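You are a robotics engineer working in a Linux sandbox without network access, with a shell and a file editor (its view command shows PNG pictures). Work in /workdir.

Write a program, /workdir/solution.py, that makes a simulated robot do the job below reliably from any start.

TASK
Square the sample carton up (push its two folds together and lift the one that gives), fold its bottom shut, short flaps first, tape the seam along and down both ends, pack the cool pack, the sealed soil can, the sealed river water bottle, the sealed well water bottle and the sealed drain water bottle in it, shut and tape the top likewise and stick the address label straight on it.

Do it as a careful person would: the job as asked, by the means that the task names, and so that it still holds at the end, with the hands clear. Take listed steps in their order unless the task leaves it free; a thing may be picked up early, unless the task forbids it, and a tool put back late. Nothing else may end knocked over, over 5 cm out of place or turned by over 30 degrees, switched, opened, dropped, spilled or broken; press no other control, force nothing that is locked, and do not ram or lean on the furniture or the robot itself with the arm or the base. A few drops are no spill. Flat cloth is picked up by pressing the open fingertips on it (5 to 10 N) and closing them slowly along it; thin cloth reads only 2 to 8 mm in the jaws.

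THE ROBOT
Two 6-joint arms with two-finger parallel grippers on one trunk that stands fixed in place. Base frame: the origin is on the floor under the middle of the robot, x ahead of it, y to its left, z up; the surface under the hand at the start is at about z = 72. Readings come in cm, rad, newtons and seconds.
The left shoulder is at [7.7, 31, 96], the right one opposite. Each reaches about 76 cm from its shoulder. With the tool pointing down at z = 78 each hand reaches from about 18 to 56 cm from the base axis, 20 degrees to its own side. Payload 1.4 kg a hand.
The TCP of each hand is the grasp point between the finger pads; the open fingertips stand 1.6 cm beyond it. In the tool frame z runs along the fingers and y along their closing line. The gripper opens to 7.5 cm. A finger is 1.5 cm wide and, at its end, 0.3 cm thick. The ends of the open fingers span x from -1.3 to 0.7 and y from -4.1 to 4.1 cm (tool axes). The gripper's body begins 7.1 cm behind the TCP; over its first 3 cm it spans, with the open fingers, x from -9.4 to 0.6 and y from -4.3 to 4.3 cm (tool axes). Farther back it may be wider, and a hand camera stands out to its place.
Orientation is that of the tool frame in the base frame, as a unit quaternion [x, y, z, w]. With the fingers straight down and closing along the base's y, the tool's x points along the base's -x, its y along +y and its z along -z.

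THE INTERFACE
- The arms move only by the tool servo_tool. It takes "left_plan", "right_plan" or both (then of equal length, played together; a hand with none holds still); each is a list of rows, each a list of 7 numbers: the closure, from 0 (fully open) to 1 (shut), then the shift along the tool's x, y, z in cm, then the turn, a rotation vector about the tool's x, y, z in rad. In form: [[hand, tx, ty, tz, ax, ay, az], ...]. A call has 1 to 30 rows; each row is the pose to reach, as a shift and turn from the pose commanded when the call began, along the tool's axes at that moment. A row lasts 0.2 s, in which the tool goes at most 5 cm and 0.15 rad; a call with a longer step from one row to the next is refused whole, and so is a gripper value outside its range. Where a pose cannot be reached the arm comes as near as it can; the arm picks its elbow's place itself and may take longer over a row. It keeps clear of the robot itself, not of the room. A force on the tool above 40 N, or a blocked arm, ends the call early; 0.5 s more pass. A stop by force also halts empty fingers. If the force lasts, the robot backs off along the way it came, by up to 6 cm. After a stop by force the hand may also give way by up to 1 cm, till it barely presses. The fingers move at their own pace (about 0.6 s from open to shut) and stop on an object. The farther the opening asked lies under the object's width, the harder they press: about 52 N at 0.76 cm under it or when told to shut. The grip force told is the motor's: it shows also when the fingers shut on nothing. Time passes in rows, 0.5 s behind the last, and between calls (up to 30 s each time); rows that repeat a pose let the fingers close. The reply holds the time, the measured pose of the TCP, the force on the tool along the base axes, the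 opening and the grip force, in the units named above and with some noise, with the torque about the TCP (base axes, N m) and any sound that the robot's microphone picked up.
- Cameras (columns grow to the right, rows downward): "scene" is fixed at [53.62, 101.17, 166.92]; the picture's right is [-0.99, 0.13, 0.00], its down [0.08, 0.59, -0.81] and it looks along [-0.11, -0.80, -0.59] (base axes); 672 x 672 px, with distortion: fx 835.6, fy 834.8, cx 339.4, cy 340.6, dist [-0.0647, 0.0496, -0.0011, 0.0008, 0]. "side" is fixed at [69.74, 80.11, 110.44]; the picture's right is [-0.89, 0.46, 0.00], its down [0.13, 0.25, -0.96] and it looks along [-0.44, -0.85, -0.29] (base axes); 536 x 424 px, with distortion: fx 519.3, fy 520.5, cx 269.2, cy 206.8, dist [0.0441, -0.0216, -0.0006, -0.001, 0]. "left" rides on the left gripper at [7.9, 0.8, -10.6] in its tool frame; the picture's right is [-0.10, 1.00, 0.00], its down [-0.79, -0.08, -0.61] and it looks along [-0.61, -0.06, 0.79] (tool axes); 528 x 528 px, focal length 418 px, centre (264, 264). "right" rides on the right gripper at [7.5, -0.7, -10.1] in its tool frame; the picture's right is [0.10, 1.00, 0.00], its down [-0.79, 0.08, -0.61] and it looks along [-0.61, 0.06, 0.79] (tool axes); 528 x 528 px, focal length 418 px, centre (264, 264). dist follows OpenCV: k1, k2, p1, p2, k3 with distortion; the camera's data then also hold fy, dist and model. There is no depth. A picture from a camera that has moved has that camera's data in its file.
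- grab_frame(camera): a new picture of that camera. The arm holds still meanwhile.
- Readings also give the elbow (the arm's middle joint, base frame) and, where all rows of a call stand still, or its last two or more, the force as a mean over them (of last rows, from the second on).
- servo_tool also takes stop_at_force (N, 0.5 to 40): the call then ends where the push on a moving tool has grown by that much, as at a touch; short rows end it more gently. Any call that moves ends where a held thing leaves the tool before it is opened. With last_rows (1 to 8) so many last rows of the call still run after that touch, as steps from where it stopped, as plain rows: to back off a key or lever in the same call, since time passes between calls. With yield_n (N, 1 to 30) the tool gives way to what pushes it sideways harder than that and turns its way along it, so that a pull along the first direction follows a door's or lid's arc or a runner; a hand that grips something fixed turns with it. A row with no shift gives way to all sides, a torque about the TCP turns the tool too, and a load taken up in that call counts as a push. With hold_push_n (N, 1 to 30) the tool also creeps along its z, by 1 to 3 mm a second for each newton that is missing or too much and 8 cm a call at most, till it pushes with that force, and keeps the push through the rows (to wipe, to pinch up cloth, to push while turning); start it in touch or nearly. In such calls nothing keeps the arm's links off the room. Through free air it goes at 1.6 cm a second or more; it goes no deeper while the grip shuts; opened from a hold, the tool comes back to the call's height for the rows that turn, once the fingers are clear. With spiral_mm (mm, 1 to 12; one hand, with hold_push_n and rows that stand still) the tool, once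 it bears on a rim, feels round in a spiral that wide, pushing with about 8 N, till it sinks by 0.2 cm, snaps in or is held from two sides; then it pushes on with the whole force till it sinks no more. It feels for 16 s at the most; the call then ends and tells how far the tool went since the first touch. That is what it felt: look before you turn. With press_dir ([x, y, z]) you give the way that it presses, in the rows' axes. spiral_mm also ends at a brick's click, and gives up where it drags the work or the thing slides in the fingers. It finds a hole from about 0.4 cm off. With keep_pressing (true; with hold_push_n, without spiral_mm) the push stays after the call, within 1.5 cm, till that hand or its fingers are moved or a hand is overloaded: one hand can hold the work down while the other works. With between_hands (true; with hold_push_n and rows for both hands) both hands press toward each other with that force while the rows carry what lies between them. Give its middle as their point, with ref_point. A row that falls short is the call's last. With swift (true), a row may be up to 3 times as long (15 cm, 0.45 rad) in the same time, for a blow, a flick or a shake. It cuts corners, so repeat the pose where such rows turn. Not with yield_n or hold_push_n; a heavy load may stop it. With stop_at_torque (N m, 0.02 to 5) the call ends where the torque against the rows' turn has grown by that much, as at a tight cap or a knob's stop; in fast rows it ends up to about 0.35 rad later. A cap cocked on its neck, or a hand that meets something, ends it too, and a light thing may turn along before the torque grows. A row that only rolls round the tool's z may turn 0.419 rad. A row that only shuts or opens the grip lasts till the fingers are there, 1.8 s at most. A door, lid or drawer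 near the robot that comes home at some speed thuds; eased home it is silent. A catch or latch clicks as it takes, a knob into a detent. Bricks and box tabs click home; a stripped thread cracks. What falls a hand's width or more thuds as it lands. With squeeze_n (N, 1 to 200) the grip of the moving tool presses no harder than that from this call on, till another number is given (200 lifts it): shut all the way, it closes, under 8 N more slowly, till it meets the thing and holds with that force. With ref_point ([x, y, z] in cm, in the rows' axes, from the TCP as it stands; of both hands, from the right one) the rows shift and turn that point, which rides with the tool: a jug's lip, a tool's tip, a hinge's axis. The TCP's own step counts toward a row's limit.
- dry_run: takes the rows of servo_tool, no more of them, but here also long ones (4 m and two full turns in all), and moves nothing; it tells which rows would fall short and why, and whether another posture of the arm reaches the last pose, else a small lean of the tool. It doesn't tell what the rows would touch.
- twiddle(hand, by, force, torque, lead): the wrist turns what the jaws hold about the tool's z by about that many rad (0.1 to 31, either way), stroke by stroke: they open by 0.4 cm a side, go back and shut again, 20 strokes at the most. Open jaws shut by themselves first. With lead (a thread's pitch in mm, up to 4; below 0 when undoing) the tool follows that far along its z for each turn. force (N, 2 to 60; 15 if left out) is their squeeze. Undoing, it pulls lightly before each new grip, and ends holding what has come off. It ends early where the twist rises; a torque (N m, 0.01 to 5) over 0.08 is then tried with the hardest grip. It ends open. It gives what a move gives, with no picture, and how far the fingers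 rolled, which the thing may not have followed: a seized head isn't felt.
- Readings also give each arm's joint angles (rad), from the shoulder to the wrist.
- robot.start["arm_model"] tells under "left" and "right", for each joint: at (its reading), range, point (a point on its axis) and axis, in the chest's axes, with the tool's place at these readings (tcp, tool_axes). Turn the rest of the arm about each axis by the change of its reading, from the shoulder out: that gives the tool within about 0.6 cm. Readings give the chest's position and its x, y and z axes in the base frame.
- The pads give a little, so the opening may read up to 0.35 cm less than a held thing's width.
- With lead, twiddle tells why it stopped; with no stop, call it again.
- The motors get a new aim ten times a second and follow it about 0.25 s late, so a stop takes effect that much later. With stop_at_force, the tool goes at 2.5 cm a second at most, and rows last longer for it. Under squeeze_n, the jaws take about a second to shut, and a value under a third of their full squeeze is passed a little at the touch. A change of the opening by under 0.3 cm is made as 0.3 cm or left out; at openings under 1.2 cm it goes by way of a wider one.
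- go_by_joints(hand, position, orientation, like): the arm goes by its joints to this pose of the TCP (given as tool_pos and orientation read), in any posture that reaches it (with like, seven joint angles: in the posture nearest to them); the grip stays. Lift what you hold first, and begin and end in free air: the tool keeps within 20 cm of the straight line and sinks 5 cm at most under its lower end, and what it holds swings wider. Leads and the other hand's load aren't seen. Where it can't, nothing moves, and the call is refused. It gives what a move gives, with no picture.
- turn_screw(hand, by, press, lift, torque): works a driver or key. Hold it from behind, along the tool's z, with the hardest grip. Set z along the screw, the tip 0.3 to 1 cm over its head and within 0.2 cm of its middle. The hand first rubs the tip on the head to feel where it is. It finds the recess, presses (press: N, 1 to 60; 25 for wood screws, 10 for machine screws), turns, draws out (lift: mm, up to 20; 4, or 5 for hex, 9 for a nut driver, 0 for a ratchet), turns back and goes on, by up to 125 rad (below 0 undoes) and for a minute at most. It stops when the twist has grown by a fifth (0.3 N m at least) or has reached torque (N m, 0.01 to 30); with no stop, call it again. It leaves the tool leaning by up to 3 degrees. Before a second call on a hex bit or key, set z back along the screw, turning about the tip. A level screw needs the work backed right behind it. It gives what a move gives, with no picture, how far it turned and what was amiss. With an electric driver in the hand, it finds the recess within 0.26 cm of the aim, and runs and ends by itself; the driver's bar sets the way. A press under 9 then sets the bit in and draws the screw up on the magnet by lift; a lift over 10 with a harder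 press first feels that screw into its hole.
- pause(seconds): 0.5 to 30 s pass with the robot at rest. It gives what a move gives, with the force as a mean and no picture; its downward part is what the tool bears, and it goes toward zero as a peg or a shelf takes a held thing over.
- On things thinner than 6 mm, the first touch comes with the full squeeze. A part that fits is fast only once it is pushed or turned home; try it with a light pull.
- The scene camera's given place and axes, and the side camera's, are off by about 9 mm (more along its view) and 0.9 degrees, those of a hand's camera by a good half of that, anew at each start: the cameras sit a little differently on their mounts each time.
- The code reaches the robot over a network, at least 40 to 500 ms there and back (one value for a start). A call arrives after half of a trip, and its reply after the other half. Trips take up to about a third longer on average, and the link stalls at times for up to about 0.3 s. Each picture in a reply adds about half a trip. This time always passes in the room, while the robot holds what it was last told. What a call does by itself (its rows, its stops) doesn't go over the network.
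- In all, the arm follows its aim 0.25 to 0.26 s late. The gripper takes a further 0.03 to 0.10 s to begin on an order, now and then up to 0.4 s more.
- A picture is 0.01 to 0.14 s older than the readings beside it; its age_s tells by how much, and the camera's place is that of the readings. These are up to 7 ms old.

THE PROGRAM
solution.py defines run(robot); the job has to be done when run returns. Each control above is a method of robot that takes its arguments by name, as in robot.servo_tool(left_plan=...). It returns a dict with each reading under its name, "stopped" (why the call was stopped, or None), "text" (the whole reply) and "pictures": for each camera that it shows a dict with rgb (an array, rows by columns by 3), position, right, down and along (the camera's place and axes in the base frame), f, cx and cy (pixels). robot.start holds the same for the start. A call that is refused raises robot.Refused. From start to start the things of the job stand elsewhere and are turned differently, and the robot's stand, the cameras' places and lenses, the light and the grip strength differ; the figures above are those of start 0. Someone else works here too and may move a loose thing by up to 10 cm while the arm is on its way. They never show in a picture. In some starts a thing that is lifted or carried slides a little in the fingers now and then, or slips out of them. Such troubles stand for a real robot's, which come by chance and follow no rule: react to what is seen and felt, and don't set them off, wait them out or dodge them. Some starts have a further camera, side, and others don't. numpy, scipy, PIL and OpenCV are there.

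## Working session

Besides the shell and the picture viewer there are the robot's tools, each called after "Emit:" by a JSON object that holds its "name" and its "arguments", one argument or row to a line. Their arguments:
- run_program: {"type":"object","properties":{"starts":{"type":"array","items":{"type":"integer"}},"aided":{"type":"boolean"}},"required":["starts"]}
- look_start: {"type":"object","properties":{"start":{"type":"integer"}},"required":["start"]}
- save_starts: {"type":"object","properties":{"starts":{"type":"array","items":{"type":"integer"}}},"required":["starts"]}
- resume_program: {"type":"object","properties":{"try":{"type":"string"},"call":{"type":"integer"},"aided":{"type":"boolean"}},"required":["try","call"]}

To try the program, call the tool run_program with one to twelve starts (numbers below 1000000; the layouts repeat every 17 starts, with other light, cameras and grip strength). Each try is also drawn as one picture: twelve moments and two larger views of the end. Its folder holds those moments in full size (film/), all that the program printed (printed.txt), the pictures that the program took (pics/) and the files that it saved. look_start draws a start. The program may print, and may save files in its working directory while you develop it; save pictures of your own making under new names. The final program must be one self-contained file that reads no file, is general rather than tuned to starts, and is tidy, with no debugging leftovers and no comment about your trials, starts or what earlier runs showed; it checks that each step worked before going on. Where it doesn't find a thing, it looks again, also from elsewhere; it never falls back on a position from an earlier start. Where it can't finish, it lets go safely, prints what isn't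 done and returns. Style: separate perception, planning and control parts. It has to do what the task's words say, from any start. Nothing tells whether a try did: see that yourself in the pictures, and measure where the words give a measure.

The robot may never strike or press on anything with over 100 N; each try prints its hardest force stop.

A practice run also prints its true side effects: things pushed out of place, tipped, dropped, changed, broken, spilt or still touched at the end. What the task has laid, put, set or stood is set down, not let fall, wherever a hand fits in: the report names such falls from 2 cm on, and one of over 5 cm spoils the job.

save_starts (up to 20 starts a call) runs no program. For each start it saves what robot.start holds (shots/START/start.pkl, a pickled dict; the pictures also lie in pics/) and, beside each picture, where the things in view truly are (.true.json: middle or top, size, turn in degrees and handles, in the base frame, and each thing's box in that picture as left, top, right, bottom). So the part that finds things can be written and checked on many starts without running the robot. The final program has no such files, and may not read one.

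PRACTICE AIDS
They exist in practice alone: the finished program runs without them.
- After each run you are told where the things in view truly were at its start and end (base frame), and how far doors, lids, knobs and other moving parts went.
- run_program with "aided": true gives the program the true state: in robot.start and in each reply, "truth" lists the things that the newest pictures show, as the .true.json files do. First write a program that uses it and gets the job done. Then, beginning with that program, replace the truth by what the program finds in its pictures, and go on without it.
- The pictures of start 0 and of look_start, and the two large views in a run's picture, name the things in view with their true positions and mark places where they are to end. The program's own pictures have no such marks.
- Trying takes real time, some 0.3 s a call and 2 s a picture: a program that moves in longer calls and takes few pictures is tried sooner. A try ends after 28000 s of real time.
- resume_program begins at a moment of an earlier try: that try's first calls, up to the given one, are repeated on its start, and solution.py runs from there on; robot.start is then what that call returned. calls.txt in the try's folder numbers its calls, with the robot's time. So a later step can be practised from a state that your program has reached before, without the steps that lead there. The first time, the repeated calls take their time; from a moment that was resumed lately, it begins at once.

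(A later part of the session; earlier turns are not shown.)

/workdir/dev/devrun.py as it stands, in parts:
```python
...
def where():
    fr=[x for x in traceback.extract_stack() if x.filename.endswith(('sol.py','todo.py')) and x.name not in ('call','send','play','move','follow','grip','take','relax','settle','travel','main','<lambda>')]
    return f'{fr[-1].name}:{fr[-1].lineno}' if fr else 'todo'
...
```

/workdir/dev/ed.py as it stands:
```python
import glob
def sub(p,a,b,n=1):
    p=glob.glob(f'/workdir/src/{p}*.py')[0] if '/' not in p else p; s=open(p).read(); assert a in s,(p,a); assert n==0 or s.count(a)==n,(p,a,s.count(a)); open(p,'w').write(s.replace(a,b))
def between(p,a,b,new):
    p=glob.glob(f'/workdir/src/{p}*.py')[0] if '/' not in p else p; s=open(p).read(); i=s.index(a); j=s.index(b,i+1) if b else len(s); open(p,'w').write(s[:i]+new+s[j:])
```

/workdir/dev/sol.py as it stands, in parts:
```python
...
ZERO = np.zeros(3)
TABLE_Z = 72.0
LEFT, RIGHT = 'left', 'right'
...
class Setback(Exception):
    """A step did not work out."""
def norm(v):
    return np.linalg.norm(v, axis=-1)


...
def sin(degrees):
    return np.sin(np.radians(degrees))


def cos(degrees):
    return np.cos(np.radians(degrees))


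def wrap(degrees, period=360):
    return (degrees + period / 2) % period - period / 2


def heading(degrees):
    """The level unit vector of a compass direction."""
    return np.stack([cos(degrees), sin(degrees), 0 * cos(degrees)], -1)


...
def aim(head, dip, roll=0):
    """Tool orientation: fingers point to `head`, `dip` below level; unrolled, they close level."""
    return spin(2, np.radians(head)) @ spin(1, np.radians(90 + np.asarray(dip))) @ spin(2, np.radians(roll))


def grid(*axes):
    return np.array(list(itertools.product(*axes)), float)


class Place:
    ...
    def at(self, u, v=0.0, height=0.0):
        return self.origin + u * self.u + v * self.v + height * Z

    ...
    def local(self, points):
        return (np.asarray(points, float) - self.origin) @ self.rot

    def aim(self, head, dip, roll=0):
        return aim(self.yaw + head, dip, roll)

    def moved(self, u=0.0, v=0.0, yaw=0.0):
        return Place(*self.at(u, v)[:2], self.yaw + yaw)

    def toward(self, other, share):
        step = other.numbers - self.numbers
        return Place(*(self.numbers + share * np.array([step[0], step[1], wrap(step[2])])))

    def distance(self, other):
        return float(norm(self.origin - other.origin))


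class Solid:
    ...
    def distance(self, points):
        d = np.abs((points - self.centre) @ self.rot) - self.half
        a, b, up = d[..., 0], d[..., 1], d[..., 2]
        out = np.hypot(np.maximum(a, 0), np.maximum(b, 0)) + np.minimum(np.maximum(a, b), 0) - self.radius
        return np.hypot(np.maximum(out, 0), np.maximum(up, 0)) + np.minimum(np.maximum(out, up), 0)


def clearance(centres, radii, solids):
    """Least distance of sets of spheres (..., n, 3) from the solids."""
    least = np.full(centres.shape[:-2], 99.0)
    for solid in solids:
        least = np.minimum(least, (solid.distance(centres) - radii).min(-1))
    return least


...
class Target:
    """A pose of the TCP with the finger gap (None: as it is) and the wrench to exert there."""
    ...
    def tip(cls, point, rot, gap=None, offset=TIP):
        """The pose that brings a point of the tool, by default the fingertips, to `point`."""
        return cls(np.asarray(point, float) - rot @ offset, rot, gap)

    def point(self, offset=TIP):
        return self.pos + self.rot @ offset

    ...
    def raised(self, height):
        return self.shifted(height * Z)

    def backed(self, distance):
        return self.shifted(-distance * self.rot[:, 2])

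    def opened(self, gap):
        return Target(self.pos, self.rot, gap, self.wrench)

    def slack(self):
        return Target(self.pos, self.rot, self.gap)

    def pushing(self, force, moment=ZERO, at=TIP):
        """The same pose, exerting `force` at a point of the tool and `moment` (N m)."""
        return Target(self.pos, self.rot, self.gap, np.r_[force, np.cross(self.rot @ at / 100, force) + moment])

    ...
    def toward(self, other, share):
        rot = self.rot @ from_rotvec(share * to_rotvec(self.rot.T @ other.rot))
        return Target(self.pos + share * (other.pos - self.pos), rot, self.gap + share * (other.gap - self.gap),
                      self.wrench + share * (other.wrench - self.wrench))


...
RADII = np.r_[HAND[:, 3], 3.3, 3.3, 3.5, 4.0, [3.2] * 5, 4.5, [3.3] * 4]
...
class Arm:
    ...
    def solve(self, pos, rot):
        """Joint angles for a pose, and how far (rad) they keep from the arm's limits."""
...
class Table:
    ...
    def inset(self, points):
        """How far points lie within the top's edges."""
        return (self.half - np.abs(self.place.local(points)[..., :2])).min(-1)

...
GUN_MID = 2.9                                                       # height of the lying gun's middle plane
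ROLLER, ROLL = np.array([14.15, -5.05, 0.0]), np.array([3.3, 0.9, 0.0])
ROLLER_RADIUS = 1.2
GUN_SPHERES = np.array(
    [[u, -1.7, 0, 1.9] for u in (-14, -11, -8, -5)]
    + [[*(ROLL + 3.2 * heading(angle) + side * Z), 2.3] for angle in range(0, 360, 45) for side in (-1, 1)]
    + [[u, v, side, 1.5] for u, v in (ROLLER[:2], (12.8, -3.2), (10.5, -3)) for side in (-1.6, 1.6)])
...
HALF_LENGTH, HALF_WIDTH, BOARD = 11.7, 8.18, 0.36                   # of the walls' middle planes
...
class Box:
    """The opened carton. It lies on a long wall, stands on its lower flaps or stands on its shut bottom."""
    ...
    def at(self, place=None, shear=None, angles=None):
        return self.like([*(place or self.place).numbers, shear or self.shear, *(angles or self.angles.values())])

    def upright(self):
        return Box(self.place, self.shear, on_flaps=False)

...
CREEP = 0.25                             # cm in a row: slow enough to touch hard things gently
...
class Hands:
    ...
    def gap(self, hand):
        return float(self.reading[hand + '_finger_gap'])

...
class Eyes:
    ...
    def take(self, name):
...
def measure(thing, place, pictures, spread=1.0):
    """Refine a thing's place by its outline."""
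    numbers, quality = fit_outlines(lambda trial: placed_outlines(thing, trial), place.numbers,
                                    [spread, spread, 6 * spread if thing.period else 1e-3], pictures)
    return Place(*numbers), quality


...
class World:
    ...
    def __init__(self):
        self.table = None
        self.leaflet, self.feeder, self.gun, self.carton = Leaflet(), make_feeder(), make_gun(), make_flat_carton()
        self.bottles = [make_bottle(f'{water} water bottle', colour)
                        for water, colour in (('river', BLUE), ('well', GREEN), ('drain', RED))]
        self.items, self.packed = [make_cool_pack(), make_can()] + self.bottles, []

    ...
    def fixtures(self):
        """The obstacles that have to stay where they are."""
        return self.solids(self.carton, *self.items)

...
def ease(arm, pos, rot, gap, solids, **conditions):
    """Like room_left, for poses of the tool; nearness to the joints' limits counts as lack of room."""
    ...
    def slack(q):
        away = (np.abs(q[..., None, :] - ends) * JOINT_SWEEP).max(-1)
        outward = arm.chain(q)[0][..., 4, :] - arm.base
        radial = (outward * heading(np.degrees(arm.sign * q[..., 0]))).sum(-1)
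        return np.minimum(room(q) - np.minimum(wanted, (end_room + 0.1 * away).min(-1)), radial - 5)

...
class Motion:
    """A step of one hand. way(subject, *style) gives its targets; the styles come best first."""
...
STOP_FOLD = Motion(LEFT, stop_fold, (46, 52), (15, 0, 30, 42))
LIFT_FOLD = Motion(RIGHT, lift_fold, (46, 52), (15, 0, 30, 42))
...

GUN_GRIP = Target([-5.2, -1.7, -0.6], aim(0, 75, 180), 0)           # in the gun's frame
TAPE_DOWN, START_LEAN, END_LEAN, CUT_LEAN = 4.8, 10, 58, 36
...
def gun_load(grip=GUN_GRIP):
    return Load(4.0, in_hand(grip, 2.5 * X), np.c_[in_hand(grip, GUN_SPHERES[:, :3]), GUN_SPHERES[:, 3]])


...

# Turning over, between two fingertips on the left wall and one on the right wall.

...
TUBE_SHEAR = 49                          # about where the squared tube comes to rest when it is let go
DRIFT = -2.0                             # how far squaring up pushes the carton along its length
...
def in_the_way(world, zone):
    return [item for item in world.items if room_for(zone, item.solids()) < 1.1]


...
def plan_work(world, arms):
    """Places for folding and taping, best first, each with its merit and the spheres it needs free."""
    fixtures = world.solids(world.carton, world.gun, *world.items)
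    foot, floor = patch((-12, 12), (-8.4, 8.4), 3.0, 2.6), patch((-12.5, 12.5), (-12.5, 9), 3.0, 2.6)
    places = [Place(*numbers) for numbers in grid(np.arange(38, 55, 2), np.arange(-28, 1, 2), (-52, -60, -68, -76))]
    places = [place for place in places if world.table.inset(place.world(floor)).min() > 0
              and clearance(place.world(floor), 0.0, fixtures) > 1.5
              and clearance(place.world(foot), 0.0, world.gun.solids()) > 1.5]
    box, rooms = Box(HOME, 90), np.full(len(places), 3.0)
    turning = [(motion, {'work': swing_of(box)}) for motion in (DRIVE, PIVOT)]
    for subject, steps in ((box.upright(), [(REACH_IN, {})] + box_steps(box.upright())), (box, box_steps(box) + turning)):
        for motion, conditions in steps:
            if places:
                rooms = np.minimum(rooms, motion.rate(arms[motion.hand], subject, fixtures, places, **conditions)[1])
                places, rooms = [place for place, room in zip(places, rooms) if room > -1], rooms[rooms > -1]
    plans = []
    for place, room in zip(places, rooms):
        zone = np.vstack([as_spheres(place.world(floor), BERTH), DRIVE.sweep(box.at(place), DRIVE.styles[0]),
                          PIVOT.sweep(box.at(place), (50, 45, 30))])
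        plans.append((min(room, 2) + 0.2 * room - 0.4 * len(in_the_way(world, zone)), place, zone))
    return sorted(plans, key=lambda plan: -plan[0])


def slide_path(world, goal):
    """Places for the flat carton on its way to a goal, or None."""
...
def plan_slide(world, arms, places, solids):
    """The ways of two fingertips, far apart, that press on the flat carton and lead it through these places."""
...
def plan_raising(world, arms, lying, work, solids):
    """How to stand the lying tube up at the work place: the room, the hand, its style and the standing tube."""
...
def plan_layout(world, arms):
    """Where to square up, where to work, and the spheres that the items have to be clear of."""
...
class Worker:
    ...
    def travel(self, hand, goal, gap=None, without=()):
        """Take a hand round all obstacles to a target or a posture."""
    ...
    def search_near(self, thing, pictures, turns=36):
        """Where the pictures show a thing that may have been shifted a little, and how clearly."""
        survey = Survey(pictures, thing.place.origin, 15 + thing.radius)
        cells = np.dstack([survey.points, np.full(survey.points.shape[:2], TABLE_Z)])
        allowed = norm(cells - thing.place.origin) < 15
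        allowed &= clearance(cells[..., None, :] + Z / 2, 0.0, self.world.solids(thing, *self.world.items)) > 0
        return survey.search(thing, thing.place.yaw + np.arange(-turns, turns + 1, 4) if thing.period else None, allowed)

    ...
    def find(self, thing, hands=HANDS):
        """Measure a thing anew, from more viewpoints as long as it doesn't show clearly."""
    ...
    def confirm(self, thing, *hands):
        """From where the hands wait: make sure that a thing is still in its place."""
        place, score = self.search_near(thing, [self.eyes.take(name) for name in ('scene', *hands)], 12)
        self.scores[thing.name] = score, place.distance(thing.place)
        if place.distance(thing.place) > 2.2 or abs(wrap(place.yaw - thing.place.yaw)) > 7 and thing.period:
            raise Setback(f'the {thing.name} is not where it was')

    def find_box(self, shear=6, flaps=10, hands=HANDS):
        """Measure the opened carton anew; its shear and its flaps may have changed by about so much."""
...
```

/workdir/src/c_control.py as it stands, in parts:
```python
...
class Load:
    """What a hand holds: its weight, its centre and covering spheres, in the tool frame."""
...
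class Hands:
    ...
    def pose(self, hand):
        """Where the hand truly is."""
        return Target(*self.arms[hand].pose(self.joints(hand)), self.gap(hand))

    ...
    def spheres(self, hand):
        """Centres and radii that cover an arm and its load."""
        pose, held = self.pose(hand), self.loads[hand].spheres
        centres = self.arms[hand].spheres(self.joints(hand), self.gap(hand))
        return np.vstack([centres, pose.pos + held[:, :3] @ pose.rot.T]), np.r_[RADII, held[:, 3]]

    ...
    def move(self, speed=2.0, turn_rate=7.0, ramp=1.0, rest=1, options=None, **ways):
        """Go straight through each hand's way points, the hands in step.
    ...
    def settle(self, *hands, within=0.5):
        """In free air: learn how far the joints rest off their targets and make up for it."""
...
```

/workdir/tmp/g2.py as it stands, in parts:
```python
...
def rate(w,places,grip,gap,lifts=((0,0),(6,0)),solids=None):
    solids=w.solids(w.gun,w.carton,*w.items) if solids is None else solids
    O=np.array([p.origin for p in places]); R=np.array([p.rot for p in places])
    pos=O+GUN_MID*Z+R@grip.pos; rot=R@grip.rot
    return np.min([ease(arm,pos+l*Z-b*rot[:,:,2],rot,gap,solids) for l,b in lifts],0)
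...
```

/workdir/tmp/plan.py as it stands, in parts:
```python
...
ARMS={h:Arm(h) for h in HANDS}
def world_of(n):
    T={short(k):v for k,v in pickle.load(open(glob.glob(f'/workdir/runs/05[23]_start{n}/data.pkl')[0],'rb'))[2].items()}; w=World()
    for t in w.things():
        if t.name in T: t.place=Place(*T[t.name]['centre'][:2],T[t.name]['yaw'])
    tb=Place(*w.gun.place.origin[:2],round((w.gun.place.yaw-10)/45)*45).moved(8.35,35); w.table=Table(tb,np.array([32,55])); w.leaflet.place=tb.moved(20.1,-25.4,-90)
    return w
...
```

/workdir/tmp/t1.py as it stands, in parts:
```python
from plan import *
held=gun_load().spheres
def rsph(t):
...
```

```bash
cd /workdir/dev; python3 - <<'EOF'
from ed import *
between('f_','GUN_GRIP = Target(','# Turning over','''GUN_GRIP = Target([-5.2, -1.7, -0.6], aim(0, 75, 180), 4.4)         # in the gun's frame
HANDLE_WIDTH, HEAD_WIDTH = 2.2, 3.9
GUN_HOLDS = [Target(GUN_GRIP.pos, aim(head, dip, roll), HANDLE_WIDTH + 2.2)       # for sliding it on the table
             for dip in (90, 75, 60) for head in (0, 180) for roll in (0, 180)] + [
    Target.tip(ROLLER + 0.73 * heading(117) + 0.8 * Z, aim(27, dip, roll), HEAD_WIDTH + 2.2)
    for dip in (80, 70, 60) for roll in (0, 180)]
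TAPE_DOWN, START_LEAN, END_LEAN, CUT_LEAN = 5.0, 10, 55, 34
END_U = HALF_LENGTH + BOARD / 2
ROLLER_U = END_U + ROLLER_RADIUS
HANDOVER_U = 3.5                         # from here on the tape holds the flaps


def in_hand(grip, points):
    return (points - grip.pos) @ grip.rot


HELD_ROLLER = in_hand(GUN_GRIP, ROLLER)
HELD_GUN = Load(4.0, in_hand(GUN_GRIP, 2.5 * X), np.c_[in_hand(GUN_GRIP, GUN_SPHERES[:, :3]), GUN_SPHERES[:, 3]])


def on_gun(place, hold):
    return Target(place.world(hold.pos + GUN_MID * Z), place.rot @ hold.rot, hold.gap)


def roller_at(box, u, height, force=ZERO, lean=None):
    """The hand when the roller's middle is here, over the seam; the handle leans the way it goes."""
    lean = np.interp(u, (-END_U + 2, HANDOVER_U), (END_LEAN, START_LEAN)) if lean is None else lean
    axes = box.place.rot @ np.array([sin(lean) * X - cos(lean) * Z, cos(lean) * X + sin(lean) * Z, -Y]).T
    target = Target.tip(box.place.at(u, 0, box.top + height), axes @ GUN_GRIP.rot, 0, HELD_ROLLER)
    return target.pushing(box.place.rot @ force, at=HELD_ROLLER)


def tape_seam(box):
    return [roller_at(box, *stop) for stop in (
        (ROLLER_U + 3, -TAPE_DOWN), (ROLLER_U, 4), (HANDOVER_U, 1), (-4, 1), (-ROLLER_U, 2), (-ROLLER_U - 1, -TAPE_DOWN),
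        (-ROLLER_U - 3, -TAPE_DOWN, ZERO, CUT_LEAN))]


def taping_spheres(arm, box):
    """The right arm and the gun on their way beyond the handover."""
    way = tape_seam(box)[2:]
    pos, rot = np.array([target.pos for target in way]), np.array([target.rot for target in way])
    gun = pos[:, None] + HELD_GUN.spheres[:, :3] @ np.swapaxes(rot, -1, -2)
    centres = np.concatenate([arm.spheres(arm.solve(pos, rot)[0], HANDLE_WIDTH), gun], 1)
    return centres.reshape(-1, 3), np.tile(np.r_[RADII, HELD_GUN.spheres[:, 3]], len(way))


def pin_down(box, u, head, dip, roll):
    return [Target.tip(box.place.at(u, 6.2, box.top + height), box.place.aim(head, dip, roll), 0) for height in (4, 0)]


TAPE_SEAM = Motion(RIGHT, tape_seam)
PIN_DOWN = Motion(LEFT, pin_down, (-2, -5), (-35, -20, -50), (35, 26), (0, -40, 40))

''')
sub('g_',"gun_load().spheres","HELD_GUN.spheres")
sub('g_',"np.arange(38, 55, 2), np.arange(-28, 1, 2), (-52, -60, -68, -76))","np.arange(38, 55, 2), np.arange(-28, 5, 2), (-38, -45, -52, -60))")
sub('g_',"world.gun.solids()) > 1.5]","world.gun.solids(world.gun_home)) > 1.5]")
sub('g_',"fixtures = world.solids(world.carton, world.gun, *world.items)\n    foot","fixtures = world.fixtures()\n    foot")
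sub('g_',"""    for place, room in zip(places, rooms):
        zone =""","""    for place, room in zip(places, rooms):
        for taped in (box.at(place), box.at(place).upright()):
            room = min(room, PIN_DOWN.rate(arms[LEFT], taped, fixtures, other=taping_spheres(arms[RIGHT], taped))[1][0])
        zone =""")
sub('e_',"        self.table = None\n","        self.table = self.gun_home = None\n")
open('/workdir/src/f_q_gun.py','w').write('''

# ---- shifting the tape gun

WORK_AREA = np.array([45, -8, TABLE_Z])


def room_at_gun(arm, hold, places, solids, lifts=(0, 6), **conditions):
    """The room for the hand that holds the gun at these places, and over them."""
    rots = np.array([place.rot for place in places])
    pos = np.array([place.origin for place in places]) + rots @ (hold.pos + GUN_MID * Z)
    return np.min([ease(arm, pos + lift * Z, rots @ hold.rot, hold.gap, solids, **conditions) for lift in lifts], 0)


def room_to_lift(arm, places, solids):
    """The room for taking the gun as it is held for taping."""
    return np.minimum(room_at_gun(arm, GUN_GRIP, places, solids, (0,)),
                      room_at_gun(arm, GUN_GRIP, places, solids, (4, 9, 14), held=HELD_GUN.spheres))


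def gun_spheres(places):
    return np.array([place.world(GUN_SPHERES[:, :3] + GUN_MID * Z) for place in places])


def gun_fits(world, places):
    """Whether the gun may lie at these places: on the table, and no nearer to anything than it is."""
    rooms = clearance(gun_spheres([world.gun.place, *places]), GUN_SPHERES[:, 3], world.solids(world.gun))
    plate = np.array([place.world([[-3, -2, 0], [-3, 2, 0], [12, -4, 0], [4, 4, 0]]) for place in places])
    return (rooms[1:] > min(1.8, rooms[0] - 0.2)) & (world.table.inset(plate).min(-1) > 0)


def misplacement(place, home):
    """1 where a thing begins to be out of place."""
    return max(place.distance(home) / 5, abs(wrap(place.yaw - home.yaw)) / 30)


def places_about(place, reach, step, turns):
    shifts = np.arange(-reach, reach + 1, step)
    return [place.moved(*change) for change in grid(shifts, shifts, turns)]


def plan_gun_shift(world, arm, goals, merits):
    """The hold and the places through which to slide the gun to the best of the goals."""
    start, solids, best = world.gun.place, world.solids(world.gun), (-np.inf, None, None)
    order = np.argsort(-merits)[:150]
    paths = [[start.toward(goals[index], share) for share in np.linspace(0, 1, 5)] for index in order]
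    stops = [place for path in paths for place in path]
    merits = np.where(gun_fits(world, stops).reshape(-1, 5).all(1), merits[order], -np.inf)
    for hold in GUN_HOLDS:
        rooms = room_at_gun(arm, hold, stops, solids).reshape(-1, 5).min(1)
        total = np.where(rooms > -0.3, merits + np.minimum(rooms, 2), -np.inf)
        if total.max() > best[0] + 0.2:
            best = total.max(), hold, paths[total.argmax()]
    if best[1] is None:
        raise Setback('no way to shift the tape gun')
    return best[1:]


def staging_places(world, arm):
    """Places near its own, and off the work area, where the gun can be taken for taping; and their merits."""
    places = places_about(world.gun_home, 18, 2, np.arange(-75, 76, 7.5))
    places = [place for place, fits in zip(places, gun_fits(world, places)) if fits]
    rooms = room_to_lift(arm, places, world.solids(world.gun))
    places, rooms = [place for place, room in zip(places, rooms) if room > 1], rooms[rooms > 1]
    if not places:
        raise Setback('no place for the tape gun')
    off_work = np.minimum(norm(gun_spheres(places) - WORK_AREA).min(-1), 30)
    return places, np.minimum(rooms, 2.6) + off_work / 4 - np.array([misplacement(place, world.gun_home) for place in places])
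''')
open('/workdir/src/n_tape.py','w').write('''

class Taper(Folder):
    """Handling the tape gun, and taping a seam."""

    ROLL_FORCE, HOLD_FORCE = 6.0, 18.0

    def grasp_gun(self, hold):
        hands, gun = self.hands, self.world.gun
        self.travel(RIGHT, on_gun(gun.place, hold).raised(6.5))
        gun.place = self.confirm(gun, RIGHT)
        grip = on_gun(gun.place, hold)
        hands.move(1.0, right=[grip.raised(4), grip])
        hands.settle(RIGHT)
        hands.grip(RIGHT, 0)
        if abs(hold.gap - 2.2 - hands.gap(RIGHT)) > 0.5:
            raise Setback('the tape gun is not in the fingers')
        return grip.opened(0)

    def release_gun(self, hold, place):
        self.world.gun.place = place
        self.hands.grip(RIGHT, hold.gap)
        self.hands.move(1.5, right=on_gun(place, hold).raised(7))

    def shift_gun(self, goals, merits):
        hold, path = plan_gun_shift(self.world, self.arms[RIGHT], goals, merits)
        self.grasp_gun(hold)
        self.hands.move(0.8, 3, right=[on_gun(place, hold).opened(0) for place in path])
        self.release_gun(hold, path[-1])
        self.find(self.world.gun, [RIGHT])

    def stage_gun(self):
        """Slide the gun to where the hand can take it as taping needs it."""
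        world, arm = self.world, self.arms[RIGHT]
        self.find(world.gun, [RIGHT])
        world.gun_home = world.gun_home or world.gun.place
        for _ in range(3):
            self.shift_gun(*staging_places(world, arm))
            if room_to_lift(arm, [world.gun.place], world.solids(world.gun))[0] > 0.8:
                return
        raise Setback('the tape gun cannot be reached')

    def return_gun(self):
        """Slide the gun back to its own place."""
        world = self.world
        self.find(world.gun, [RIGHT])
        goals = places_about(world.gun_home, 2, 1, np.arange(-12, 13, 6))
        for limit in (0.45, 0.65, 0.75):
            if misplacement(world.gun.place, world.gun_home) > limit:
                self.shift_gun(goals, -3 * np.array([misplacement(goal, world.gun_home) for goal in goals]))
        if misplacement(world.gun.place, world.gun_home) > 0.9:
            raise Setback('the tape gun is not back in its place')

    def take_gun(self):
        grip = self.grasp_gun(GUN_GRIP)
        self.hands.loads[RIGHT] = HELD_GUN
        self.hands.move(1.0, right=[grip.raised(height) for height in (0.5, 13)])

    def lay_gun(self):
        hands, place = self.hands, self.world.gun.place
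        grip = on_gun(place, GUN_GRIP).opened(0)
        self.travel(RIGHT, grip.raised(13), without=(self.world.gun,))
        hands.move(1.2, right=grip.raised(2.5))
        hands.move(CREEP, right=[grip, grip.raised(-0.3).pushing(-HELD_GUN.weight * Z, at=HELD_GUN.centre)])
        hands.loads[RIGHT] = Load()
        hands.targets[RIGHT] = hands.targets[RIGHT].slack()
        self.release_gun(GUN_GRIP, place)

    def roll(self, holder, *stops, speed=0.45):
        """Lead the roller through (u, height, force) stops while the left hand holds the box against it."""
        box = self.world.carton
        self.hands.move(speed, 2.5, right=[roller_at(box, *stop) for stop in stops],
                        left=[holder.pushing(-self.HOLD_FORCE * Z - 0.8 * stop[2][0] * box.place.u) for stop in stops])

    def roller(self):
        """Where the roller truly is: along the seam, and over the top."""
        box = self.world.carton
        u, _, height = box.place.local(self.hands.pose(RIGHT).point(HELD_ROLLER))
        return u, height - box.top

    def tape_seam(self):
        """With the flaps held shut: run the tape up the right end, along the seam and down the left end."""
        hands, box, force = self.hands, self.world.carton, self.ROLL_FORCE
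        holder = hands.targets[LEFT].slack()
        self.travel(RIGHT, roller_at(box, ROLLER_U + 4, -TAPE_DOWN), without=(self.world.gun,))
        self.roll(holder, (ROLLER_U, -TAPE_DOWN, ZERO), (ROLLER_U, -TAPE_DOWN, -force * X), speed=CREEP)
        wall = self.roller()[0]
        self.roll(holder, (wall, -2.5, -force * X))
        self.roll(holder, (wall, 0, -force * X))
        self.roll(holder, (wall - 0.3, 0.8, -force / 2 * X), (wall - 2.2, ROLLER_RADIUS, -force * Z))
        top = self.roller()[1]
        self.roll(holder, (HANDOVER_U, top, -force * Z))
        above, pin = self.way(PIN_DOWN, box, other=taping_spheres(self.arms[RIGHT], box))
        hands.move(1.2, left=[holder, holder.raised(4), above, pin.raised(1.5)])
        hands.move(CREEP, left=[pin, pin.pushing(-self.HOLD_FORCE * Z)])
        self.roll(pin, (-END_U + 2.5, top, -force * Z), speed=0.7)
        top = self.roller()[1]
        for u in np.arange(-END_U + 2, -END_U - 5, -0.5):
            self.roll(pin, (u, top, -force * Z))
            if self.roller()[1] < top - 0.7:
                break
        wall = -ROLLER_U
        self.roll(pin, (wall, top - 2, force / 2 * X), (wall, top - 2, force * X))
        wall = self.roller()[0]
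        self.roll(pin, (wall, top - 4, force * X))
        self.roll(pin, (wall, top - ROLLER_RADIUS - TAPE_DOWN, force * X))
        for lean in np.arange(END_LEAN - 5, CUT_LEAN - 1, -4):
            self.roll(pin, (wall, top - ROLLER_RADIUS - TAPE_DOWN, force * X, lean))
        self.roll(pin, (wall, -TAPE_DOWN, ZERO, CUT_LEAN), (wall - 4, -TAPE_DOWN, ZERO, CUT_LEAN), speed=1)
        hands.move(1.5, right=hands.targets[RIGHT].raised(TAPE_DOWN + 5))
        hands.move(1.2, left=[pin, above, above.backed(5)])
''')
sub('z_','Folder','Taper')
sub('j_',"""        place, score = self.search_near(thing, [self.eyes.take(name) for name in ('scene', *hands)], 12)
""","""        pictures = [self.eyes.take(name) for name in ('scene', *hands)]
        place, score = self.search_near(thing, pictures, 12)
""")
sub('j_',"""            raise Setback(f'the {thing.name} is not where it was')
""","""            raise Setback(f'the {thing.name} is not where it was')
        return measure(thing, thing.place, pictures, 0.5)[0]
""")
sub('j_',"make sure that a thing is still in its place.","make sure that a thing is still in its place, and measure it once more.")
EOF
mv ../src/f_q_gun.py ../src/g_gun.py; ls ../src; ./build; cd ../tmp; cat > p4.py <<'EOF'
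from plan import *
res={}
for n in map(int,sys.argv[1:]):
    w=world_of(n); w.gun_home=w.gun.place; t0=time.time(); arm=ARMS[RIGHT]
    hold,path=plan_gun_shift(w,arm,*staging_places(w,arm)); w.gun.place=path[-1]
    print(n,'t%.0f gun'%(time.time()-t0),GUN_HOLDS.index(hold),path[-1].numbers-path[0].numbers,'%.1f %.1f'%(room_at_gun(arm,hold,path,w.solids(w.gun)).min(),room_to_lift(arm,path[-1:],w.solids(w.gun))[0]),end=' ')
    t0=time.time(); P=plan_work(w,ARMS); t1=time.time()
    try:
        F,W,zone=plan_layout(w,ARMS); L=Box(F.moved(DRIFT),TUBE_SHEAR,True); r=plan_raising(w,ARMS,L,W,w.fixtures()); s=plan_slide(w,ARMS,slide_path(w,F),w.fixtures()); s=(0,s and round(norm(s[LEFT][0].pos-s[RIGHT][0].pos)))
        print('t%.0f %.0f'%(t1-t0,time.time()-t1),len(P),'%.1f'%P[0][0],'W',W.numbers,'F',F.moved(8).numbers,'sq',[round(m.rate(ARMS[m.hand],F,w.fixtures())[1][0],1).item() for m in (STOP_FOLD,LIFT_FOLD)],'up %.1f'%r[0],r[1:3],r[3].place.yaw,'slide',s[1:],len(in_the_way(w,zone))); res[n]=(F,W,zone,w.gun.place)
    except Setback as e: print(e,len(P),P and (P[0][0],P[0][1].numbers))
    pickle.dump(res,open(f'lay_{sys.argv[1]}.pkl','wb'))
EOF
export OMP_NUM_THREADS=1; (timeout 560 python3 p4.py 0 1 2 3 4 5 6 7 > a.txt 2>&1 &  timeout 560 python3 p4.py 8 9 10 11 12 13 14 15 16 > b.txt 2>&1; wait); cat a.txt b.txt
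```

```text
a_geometry.py
b_robot.py
b_things.py
c_control.py
d_perception.py
e_planning.py
f_motions.py
g_gun.py
g_layout.py
h_items.py
j_worker.py
k_items.py
l_erect.py
m_fold.py
n_tape.py
z_job.py
0 t2 gun 13 [-2.3 -3.3 22.5] 2.7 3.0 t2 11 41 1.4 W [ 42. -14. -60.] F [ 41.5 -14.  -75. ] sq [3.2, 1.9] up 1.9 ('right', (60, 25, 90)) -60.0 slide (30,) 2
1 t1 gun 13 [-3.4 -4.9 30. ] 2.6 2.7 no room to work in 24 (np.float64(0.5769593970897751), array([ 42., -18., -60.]))
2 t2 gun 13 [-2.3 -3.3 30. ] 2.5 3.6 t2 19 39 1.4 W [ 42. -20. -60.] F [ 40. -18. -99.] sq [3.2, 2.9] up 2.2 ('right', (60, 0, -90)) -60.0 slide (28,) 3
3 t1 gun 13 [-3.4 -4.9 30. ] 2.6 2.7 t0 5 3 0.3 W [ 42. -20. -60.] F [  40.   -2. -111.] sq [3.2, 2.4] up 1.9 ('right', (60, 25, -90)) -75.0 slide (26,) 4
4 t1 gun 13 [-3.4 -4.9 37.5] 2.8 2.3 t2 18 44 1.5 W [ 42. -12. -60.] F [  43.  -14. -111.] sq [3.2, 3.2] up 3.0 ('right', (35, 0, -90)) -60.0 slide (30,) 3
5 t1 gun 13 [-3.4 -4.9 30. ] 2.6 2.7 t2 11 41 1.0 W [ 42. -18. -60.] F [ 40. -12. -69.] sq [2.4, 1.7] up 1.9 ('right', (60, 25, 90)) -60.0 slide (24,) 3
6 t1 gun 14 [  7.7  -3.  -60. ] 2.0 2.4 t2 16 38 1.5 W [ 42. -12. -60.] F [  40.  -12. -105.] sq [3.2, 2.8] up 2.8 ('right', (60, 0, -90)) -60.0 slide (28,) 1
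7 t1 gun 0 [ -0.2 -10.2  30. ] 5.8 3.1 t0 13 6 -0.3 W [ 40.  -4. -60.] F [  41.5    0.  -105. ] sq [3.2, 2.9] up 3.0 ('left', (60, -25, 90)) -60.0 slide (30,) 1
8 t2 gun 13 [-2.3 -3.3 22.5] 2.7 3.0 t3 20 41 0.7 W [ 42. -12. -60.] F [ 41.5 -14.  -75. ] sq [3.2, 1.9] up 1.9 ('right', (60, 25, 90)) -60.0 slide (30,) 2
9 t1 gun 0 [ -0.2 -10.2  30. ] 5.8 2.9 t0 15 6 0.6 W [ 44. -14. -60.] F [  43.  -10. -111.] sq [3.2, 3.2] up 3.0 ('right', (35, 0, -90)) -60.0 slide (30,) 0
Traceback (most recent call last):
  File "/workdir/tmp/p4.py", line 5, in <module>
    hold,path=plan_gun_shift(w,arm,*staging_places(w,arm)); w.gun.place=path[-1]
                                    ~~~~~~~~~~~~~~^^^^^^^
  File "/workdir/dev/sol.py", line 1729, in staging_places
    raise Setback('no place for the tape gun')
sol.Setback: no place for the tape gun
```

```bash
cd /workdir; wc -l src/*.py; cat src/g_gun.py; cat src/g_layout.py
```

```text
   219 src/a_geometry.py
   128 src/b_robot.py
   249 src/b_things.py
   195 src/c_control.py
   423 src/d_perception.py
   171 src/e_planning.py
   278 src/f_motions.py
    68 src/g_gun.py
   183 src/g_layout.py
   136 src/h_items.py
   193 src/j_worker.py
    80 src/k_items.py
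   112 src/l_erect.py
   128 src/m_fold.py
   111 src/n_tape.py
     4 src/z_job.py
  2678 total


# ---- shifting the tape gun

WORK_AREA = np.array([45, -8, TABLE_Z])


def room_at_gun(arm, hold, places, solids, lifts=(0, 6), **conditions):
    """The room for the hand that holds the gun at these places, and over them."""
    rots = np.array([place.rot for place in places])
    pos = np.array([place.origin for place in places]) + rots @ (hold.pos + GUN_MID * Z)
    return np.min([ease(arm, pos + lift * Z, rots @ hold.rot, hold.gap, solids, **conditions) for lift in lifts], 0)


def room_to_lift(arm, places, solids):
    """The room for taking the gun as it is held for taping."""
    return np.minimum(room_at_gun(arm, GUN_GRIP, places, solids, (0,)),
                      room_at_gun(arm, GUN_GRIP, places, solids, (4, 9, 14), held=HELD_GUN.spheres))


def gun_spheres(places):
    return np.array([place.world(GUN_SPHERES[:, :3] + GUN_MID * Z) for place in places])


def gun_fits(world, places):
    """Whether the gun may lie at these places: on the table, and no nearer to anything than it is."""
    rooms = clearance(gun_spheres([world.gun.place, *places]), GUN_SPHERES[:, 3], world.solids(world.gun))
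    plate = np.array([place.world([[-3, -2, 0], [-3, 2, 0], [12, -4, 0], [4, 4, 0]]) for place in places])
    return (rooms[1:] > min(1.8, rooms[0] - 0.2)) & (world.table.inset(plate).min(-1) > 0)


def misplacement(place, home):
    """1 where a thing begins to be out of place."""
    return max(place.distance(home) / 5, abs(wrap(place.yaw - home.yaw)) / 30)


def places_about(place, reach, step, turns):
    shifts = np.arange(-reach, reach + 1, step)
    return [place.moved(*change) for change in grid(shifts, shifts, turns)]


def plan_gun_shift(world, arm, goals, merits):
    """The hold and the places through which to slide the gun to the best of the goals."""
    start, solids, best = world.gun.place, world.solids(world.gun), (-np.inf, None, None)
    order = np.argsort(-merits)[:150]
    paths = [[start.toward(goals[index], share) for share in np.linspace(0, 1, 5)] for index in order]
    stops = [place for path in paths for place in path]
    merits = np.where(gun_fits(world, stops).reshape(-1, 5).all(1), merits[order], -np.inf)
    for hold in GUN_HOLDS:
        rooms = room_at_gun(arm, hold, stops, solids).reshape(-1, 5).min(1)
        total = np.where(rooms > -0.3, merits + np.minimum(rooms, 2), -np.inf)
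        if total.max() > best[0] + 0.2:
            best = total.max(), hold, paths[total.argmax()]
    if best[1] is None:
        raise Setback('no way to shift the tape gun')
    return best[1:]


def staging_places(world, arm):
    """Places near its own, and off the work area, where the gun can be taken for taping; and their merits."""
    places = places_about(world.gun_home, 18, 2, np.arange(-75, 76, 7.5))
    places = [place for place, fits in zip(places, gun_fits(world, places)) if fits]
    rooms = room_to_lift(arm, places, world.solids(world.gun))
    places, rooms = [place for place, room in zip(places, rooms) if room > 1], rooms[rooms > 1]
    if not places:
        raise Setback('no place for the tape gun')
    off_work = np.minimum(norm(gun_spheres(places) - WORK_AREA).min(-1), 30)
    return places, np.minimum(rooms, 2.6) + off_work / 4 - np.array([misplacement(place, world.gun_home) for place in places])
# ---- where to work

TUBE_SHEAR = 49                          # about where the squared tube comes to rest when it is let go
DRIFT = -2.0                             # how far squaring up pushes the carton along its length
BERTH = 2.0                              # the further room that the moving carton gets from the items


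def as_spheres(points, radius=0.0):
    return np.c_[points, np.full(len(points), radius)]


def room_for(spheres, solids):
    return float(clearance(spheres[:, :3], spheres[:, 3], solids))


def in_the_way(world, zone):
    return [item for item in world.items if room_for(zone, item.solids()) < 1.1]


def all_but_flap(box, side):
    return [panel for index, panel in enumerate(box.panels()) if index != 2 * SIDES.index(side) + 1]


def box_steps(box):
    """The motions at a standing box, each with what it has to keep clear of."""
    steps = [(motion, {}) for motion in (SKI_ON, *ROLL_LONG.values(), *SHUT_LONG.values())]
    steps += [(TAPE_SEAM, {'held': HELD_GUN.spheres})]
    for hand in HANDS:
        steps += [(FOLD_SHORT[hand], {'work': all_but_flap(box, END[hand])}), (BACK_WALL[hand], {'work': box.panels()})]
    return steps


def swing_of(box):
    """The space that the box takes while it is turned over."""
    return [Solid.on(box.place, (-HALF_LENGTH - BOARD / 2, HALF_LENGTH + BOARD / 2), (-14, 14), (0, 30))]


def plan_work(world, arms):
    """Places for folding and taping, best first, each with its merit and the spheres it needs free."""
    fixtures = world.fixtures()
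    foot, floor = patch((-12, 12), (-8.4, 8.4), 3.0, 2.6), patch((-12.5, 12.5), (-12.5, 9), 3.0, 2.6)
    places = [Place(*numbers) for numbers in grid(np.arange(38, 55, 2), np.arange(-28, 5, 2), (-38, -45, -52, -60))]
    places = [place for place in places if world.table.inset(place.world(floor)).min() > 0
              and clearance(place.world(floor), 0.0, fixtures) > 1.5
              and clearance(place.world(foot), 0.0, world.gun.solids(world.gun_home)) > 1.5]
    box, rooms = Box(HOME, 90), np.full(len(places), 3.0)
    turning = [(motion, {'work': swing_of(box)}) for motion in (DRIVE, PIVOT)]
    for subject, steps in ((box.upright(), [(REACH_IN, {})] + box_steps(box.upright())), (box, box_steps(box) + turning)):
        for motion, conditions in steps:
            if places:
                rooms = np.minimum(rooms, motion.rate(arms[motion.hand], subject, fixtures, places, **conditions)[1])
                places, rooms = [place for place, room in zip(places, rooms) if room > -1], rooms[rooms > -1]
    plans = []
    for place, room in zip(places, rooms):
        for taped in (box.at(place), box.at(place).upright()):
            room = min(room, PIN_DOWN.rate(arms[LEFT], taped, fixtures, other=taping_spheres(arms[RIGHT], taped))[1][0])
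        zone = np.vstack([as_spheres(place.world(floor), BERTH), DRIVE.sweep(box.at(place), DRIVE.styles[0]),
                          PIVOT.sweep(box.at(place), (50, 45, 30))])
        plans.append((min(room, 2) + 0.2 * room - 0.4 * len(in_the_way(world, zone)), place, zone))
    return sorted(plans, key=lambda plan: -plan[0])


def slide_path(world, goal):
    """Places for the flat carton on its way to a goal, or None."""
    start, outline = world.carton.place.moved(8), border((-19.6, 19.6), (-FLAT_SIDE, FLAT_SIDE), 0.6)
    end, best = goal.moved(8), (0.1, None)
    for early, bulge in itertools.product((1, 2, 0.5), (ZERO, 5 * start.v, -5 * start.v, -5 * start.u)):
        middles = [Place(*(start.toward(end, share).origin + 4 * share * (1 - share) * bulge)[:2],
                         start.toward(end, share ** early).yaw) for share in np.linspace(0, 1, 9)]
        rooms = clearance(np.array([middle.world(outline) for middle in middles]), 0.0, world.fixtures() + TRUNK)
        room = min(1.5, (rooms + np.linspace(1, 0, 9) ** 4)[1:].min())
        if room > best[0] + 0.2 and world.table.inset(np.array([middle.origin for middle in middles])).min() > 5:
            best = room, [middle.moved(-8) for middle in middles]
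    return best[1]


def plan_slide(world, arms, places, solids):
    """The ways of two fingertips, far apart, that press on the flat carton and lead it through these places."""
    spots = grid(np.arange(-9, 27, 7), (-10.5, 0, 10.5), [1.0])
    tips, styles = np.stack([place.world(spots) for place in places], 1), grid((0, 30, -30), (70, 55), (0, 60, -60))
    rooms, rots, spheres = {}, {}, {}
    for hand, arm in arms.items():
        head, dip, roll = styles.T[:, None, :, None]
        rot = aim(bearing(tips - arm.base)[:, None] + head, dip, roll)
        room = ease(arm, (tips[:, None] - rot @ TIP)[:, :, ::2], rot[:, :, ::2], 0, solids).min(-1)
        best = (np.minimum(room, 3) - np.linspace(0, 0.3, len(styles))).argmax(1)
        rots[hand], rooms[hand] = rot[range(len(spots)), best], room[range(len(spots)), best]
        rooms[hand] = np.minimum(rooms[hand], world.table.inset(tips).min(1))
        spheres[hand] = arm.spheres(arm.solve(tips - rots[hand] @ TIP, rots[hand])[0][:, ::4])
    apart = separation(spheres[LEFT][:, None], RADII, spheres[RIGHT], RADII).min(-1)
    room = np.minimum(np.minimum(rooms[LEFT][:, None], rooms[RIGHT]), apart - 2)
    span = norm(spots[:, None] - spots)
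    merit = np.where((room > 0.3) & (span > 12), np.minimum(room, 2.5) + np.minimum(span, 26) / 6, 0)
    if merit.max() == 0:
        return None
    return {hand: [Target.tip(tip, rot, 0) for tip, rot in zip(tips[spot], rots[hand][spot])]
            for hand, spot in zip(HANDS, np.unravel_index(merit.argmax(), merit.shape))}


def tube_sweep(lying, standing):
    """Points of the tube on its way from lying to standing."""
    corners = lying.place.local(np.vstack(lying.pieces())) - FLAT_SIDE * Y
    corners = np.vstack([corners, (corners[:, None] + corners[::5]).reshape(-1, 3)[::7] / 2])
    stages = [(lying, 0), (lying, 24)] + carry_stages(lying, standing)
    return np.vstack([box.place.world(corners @ spin(0, math.radians(tilt)) + FLAT_SIDE * Y)
                      for box, tilt in stages + [(stages[-1][0], 90)]])


def plan_raising(world, arms, lying, work, solids):
    """How to stand the lying tube up at the work place: the room, the hand, its style and the standing tube."""
    best = (-np.inf,)
    for twist in (0, -15, -30):
        standing = Box(work.moved(yaw=twist), lying.shear)
        room = min(3, clearance(tube_sweep(lying, standing), 0.0, solids + TRUNK) + 1,
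                   *(Motion(hand, lambda box: [pinch_end(box, hand).opened(5).raised(up) for up in (0, 5)])
                     .rate(arms[hand], standing, solids)[1][0] for hand in HANDS))
        for hand in HANDS:
            motion = Motion(hand, lambda _, dip, *rest: fork_flap(lying, dip, *rest) + carry_tube(lying, standing, *rest),
                            *FORK_STYLES)
            (style,), (ease_of_arm,) = motion.rate(arms[hand], None, solids)
            if min(room, ease_of_arm) > best[0] + 0.2:
                best = min(room, ease_of_arm), hand, style, standing
    return best


def raising_zone(lying, hand, style, standing):
    return np.vstack([as_spheres(tube_sweep(lying, standing), BERTH), FORK_FLAP[hand].sweep(lying, style)])


def plan_squaring(world, arms, work, zone):
    """The place for squaring the carton up, with its merit and all spheres that have to be free."""
    fixtures, sheet = world.fixtures(), patch(FLAT_ENDS, (-FLAT_SIDE, FLAT_SIDE), 0.6, 3.0)
    tips = np.array([[FLAT_ENDS[0] - 3, 0, 0], [FLAT_ENDS[1] + 3, 0, 0], [0, FLAT_SIDE, 0]])
    places = [world.carton.place] + [Place(*numbers).moved(-8) for numbers in grid(
        np.arange(28, 54, 1.5), np.arange(-32, 16, 2), np.arange(-135, -44, 6))]
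    places = [place for place in places if world.table.inset(place.world(tips)).min() > 2
              and world.table.inset(place.world(sheet)).min() > -6 and place.world(sheet)[:, 0].min() > 16.7
              and clearance(place.world(sheet), 0.0, fixtures) > 1]
    if not places:
        return None
    ratings = [motion.rate(arms[motion.hand], HOME, fixtures, places) for motion in (STOP_FOLD, LIFT_FOLD)]
    rooms = np.minimum(np.minimum(ratings[0][1], ratings[1][1]), np.maximum(
        *(FORK_FLAP[hand].rate(arms[hand], Box(HOME.moved(DRIFT), TUBE_SHEAR, True), fixtures, places)[1] for hand in HANDS)))

    def merit(place, room, spheres):
        return (min(room, 2) + 0.2 * min(room, 3) - 0.4 * len(in_the_way(world, spheres))
                - place.distance(work) / 60 + 0.4 * (place is world.carton.place))

    plans = []
    for index in np.flatnonzero(rooms > 0.3):
        place = places[index]
        spheres = np.vstack([zone, as_spheres(place.moved(DRIFT).world(sheet), BERTH), STOP_FOLD.sweep(place, ratings[0][0][index]),
                             LIFT_FOLD.sweep(place, ratings[1][0][index])])
        plans.append((merit(place, rooms[index], spheres), place, rooms[index], spheres))
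    best = None
    for bound, place, room, spheres in sorted(plans, key=lambda plan: -plan[0])[:40]:
        if best and best[0] >= bound:
            break
        lying = Box(place.moved(DRIFT), TUBE_SHEAR, True)
        raising, hand, style, standing = plan_raising(world, arms, lying, work, fixtures)
        path = slide_path(world, place) if raising > 0.3 else None
        if path and plan_slide(world, arms, path[:5], fixtures) and plan_slide(world, arms, path[4:], fixtures):
            spheres = np.vstack([spheres, raising_zone(lying, hand, style, standing),
                                 *(as_spheres(stop.world(sheet), BERTH / 2) for stop in path[1:])])
            if not best or merit(place, min(room, raising), spheres) > best[0]:
                best = merit(place, min(room, raising), spheres), place, spheres
    return best


def plan_layout(world, arms):
    """Where to square up, where to work, and the spheres that the items have to be clear of."""
    tried, best = [], None
    for merit, work, zone in plan_work(world, arms):
        if len(tried) < (2 if best else 6) and all(work.distance(other) > 4 for other in tried):
            tried.append(work)
            squaring = plan_squaring(world, arms, work, zone)
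            if squaring and (not best or merit + squaring[0] > best[0]):
                best = merit + squaring[0], squaring[1], work, squaring[2]
    if not best:
        raise Setback('no room to work in')
    return best[1:]
```

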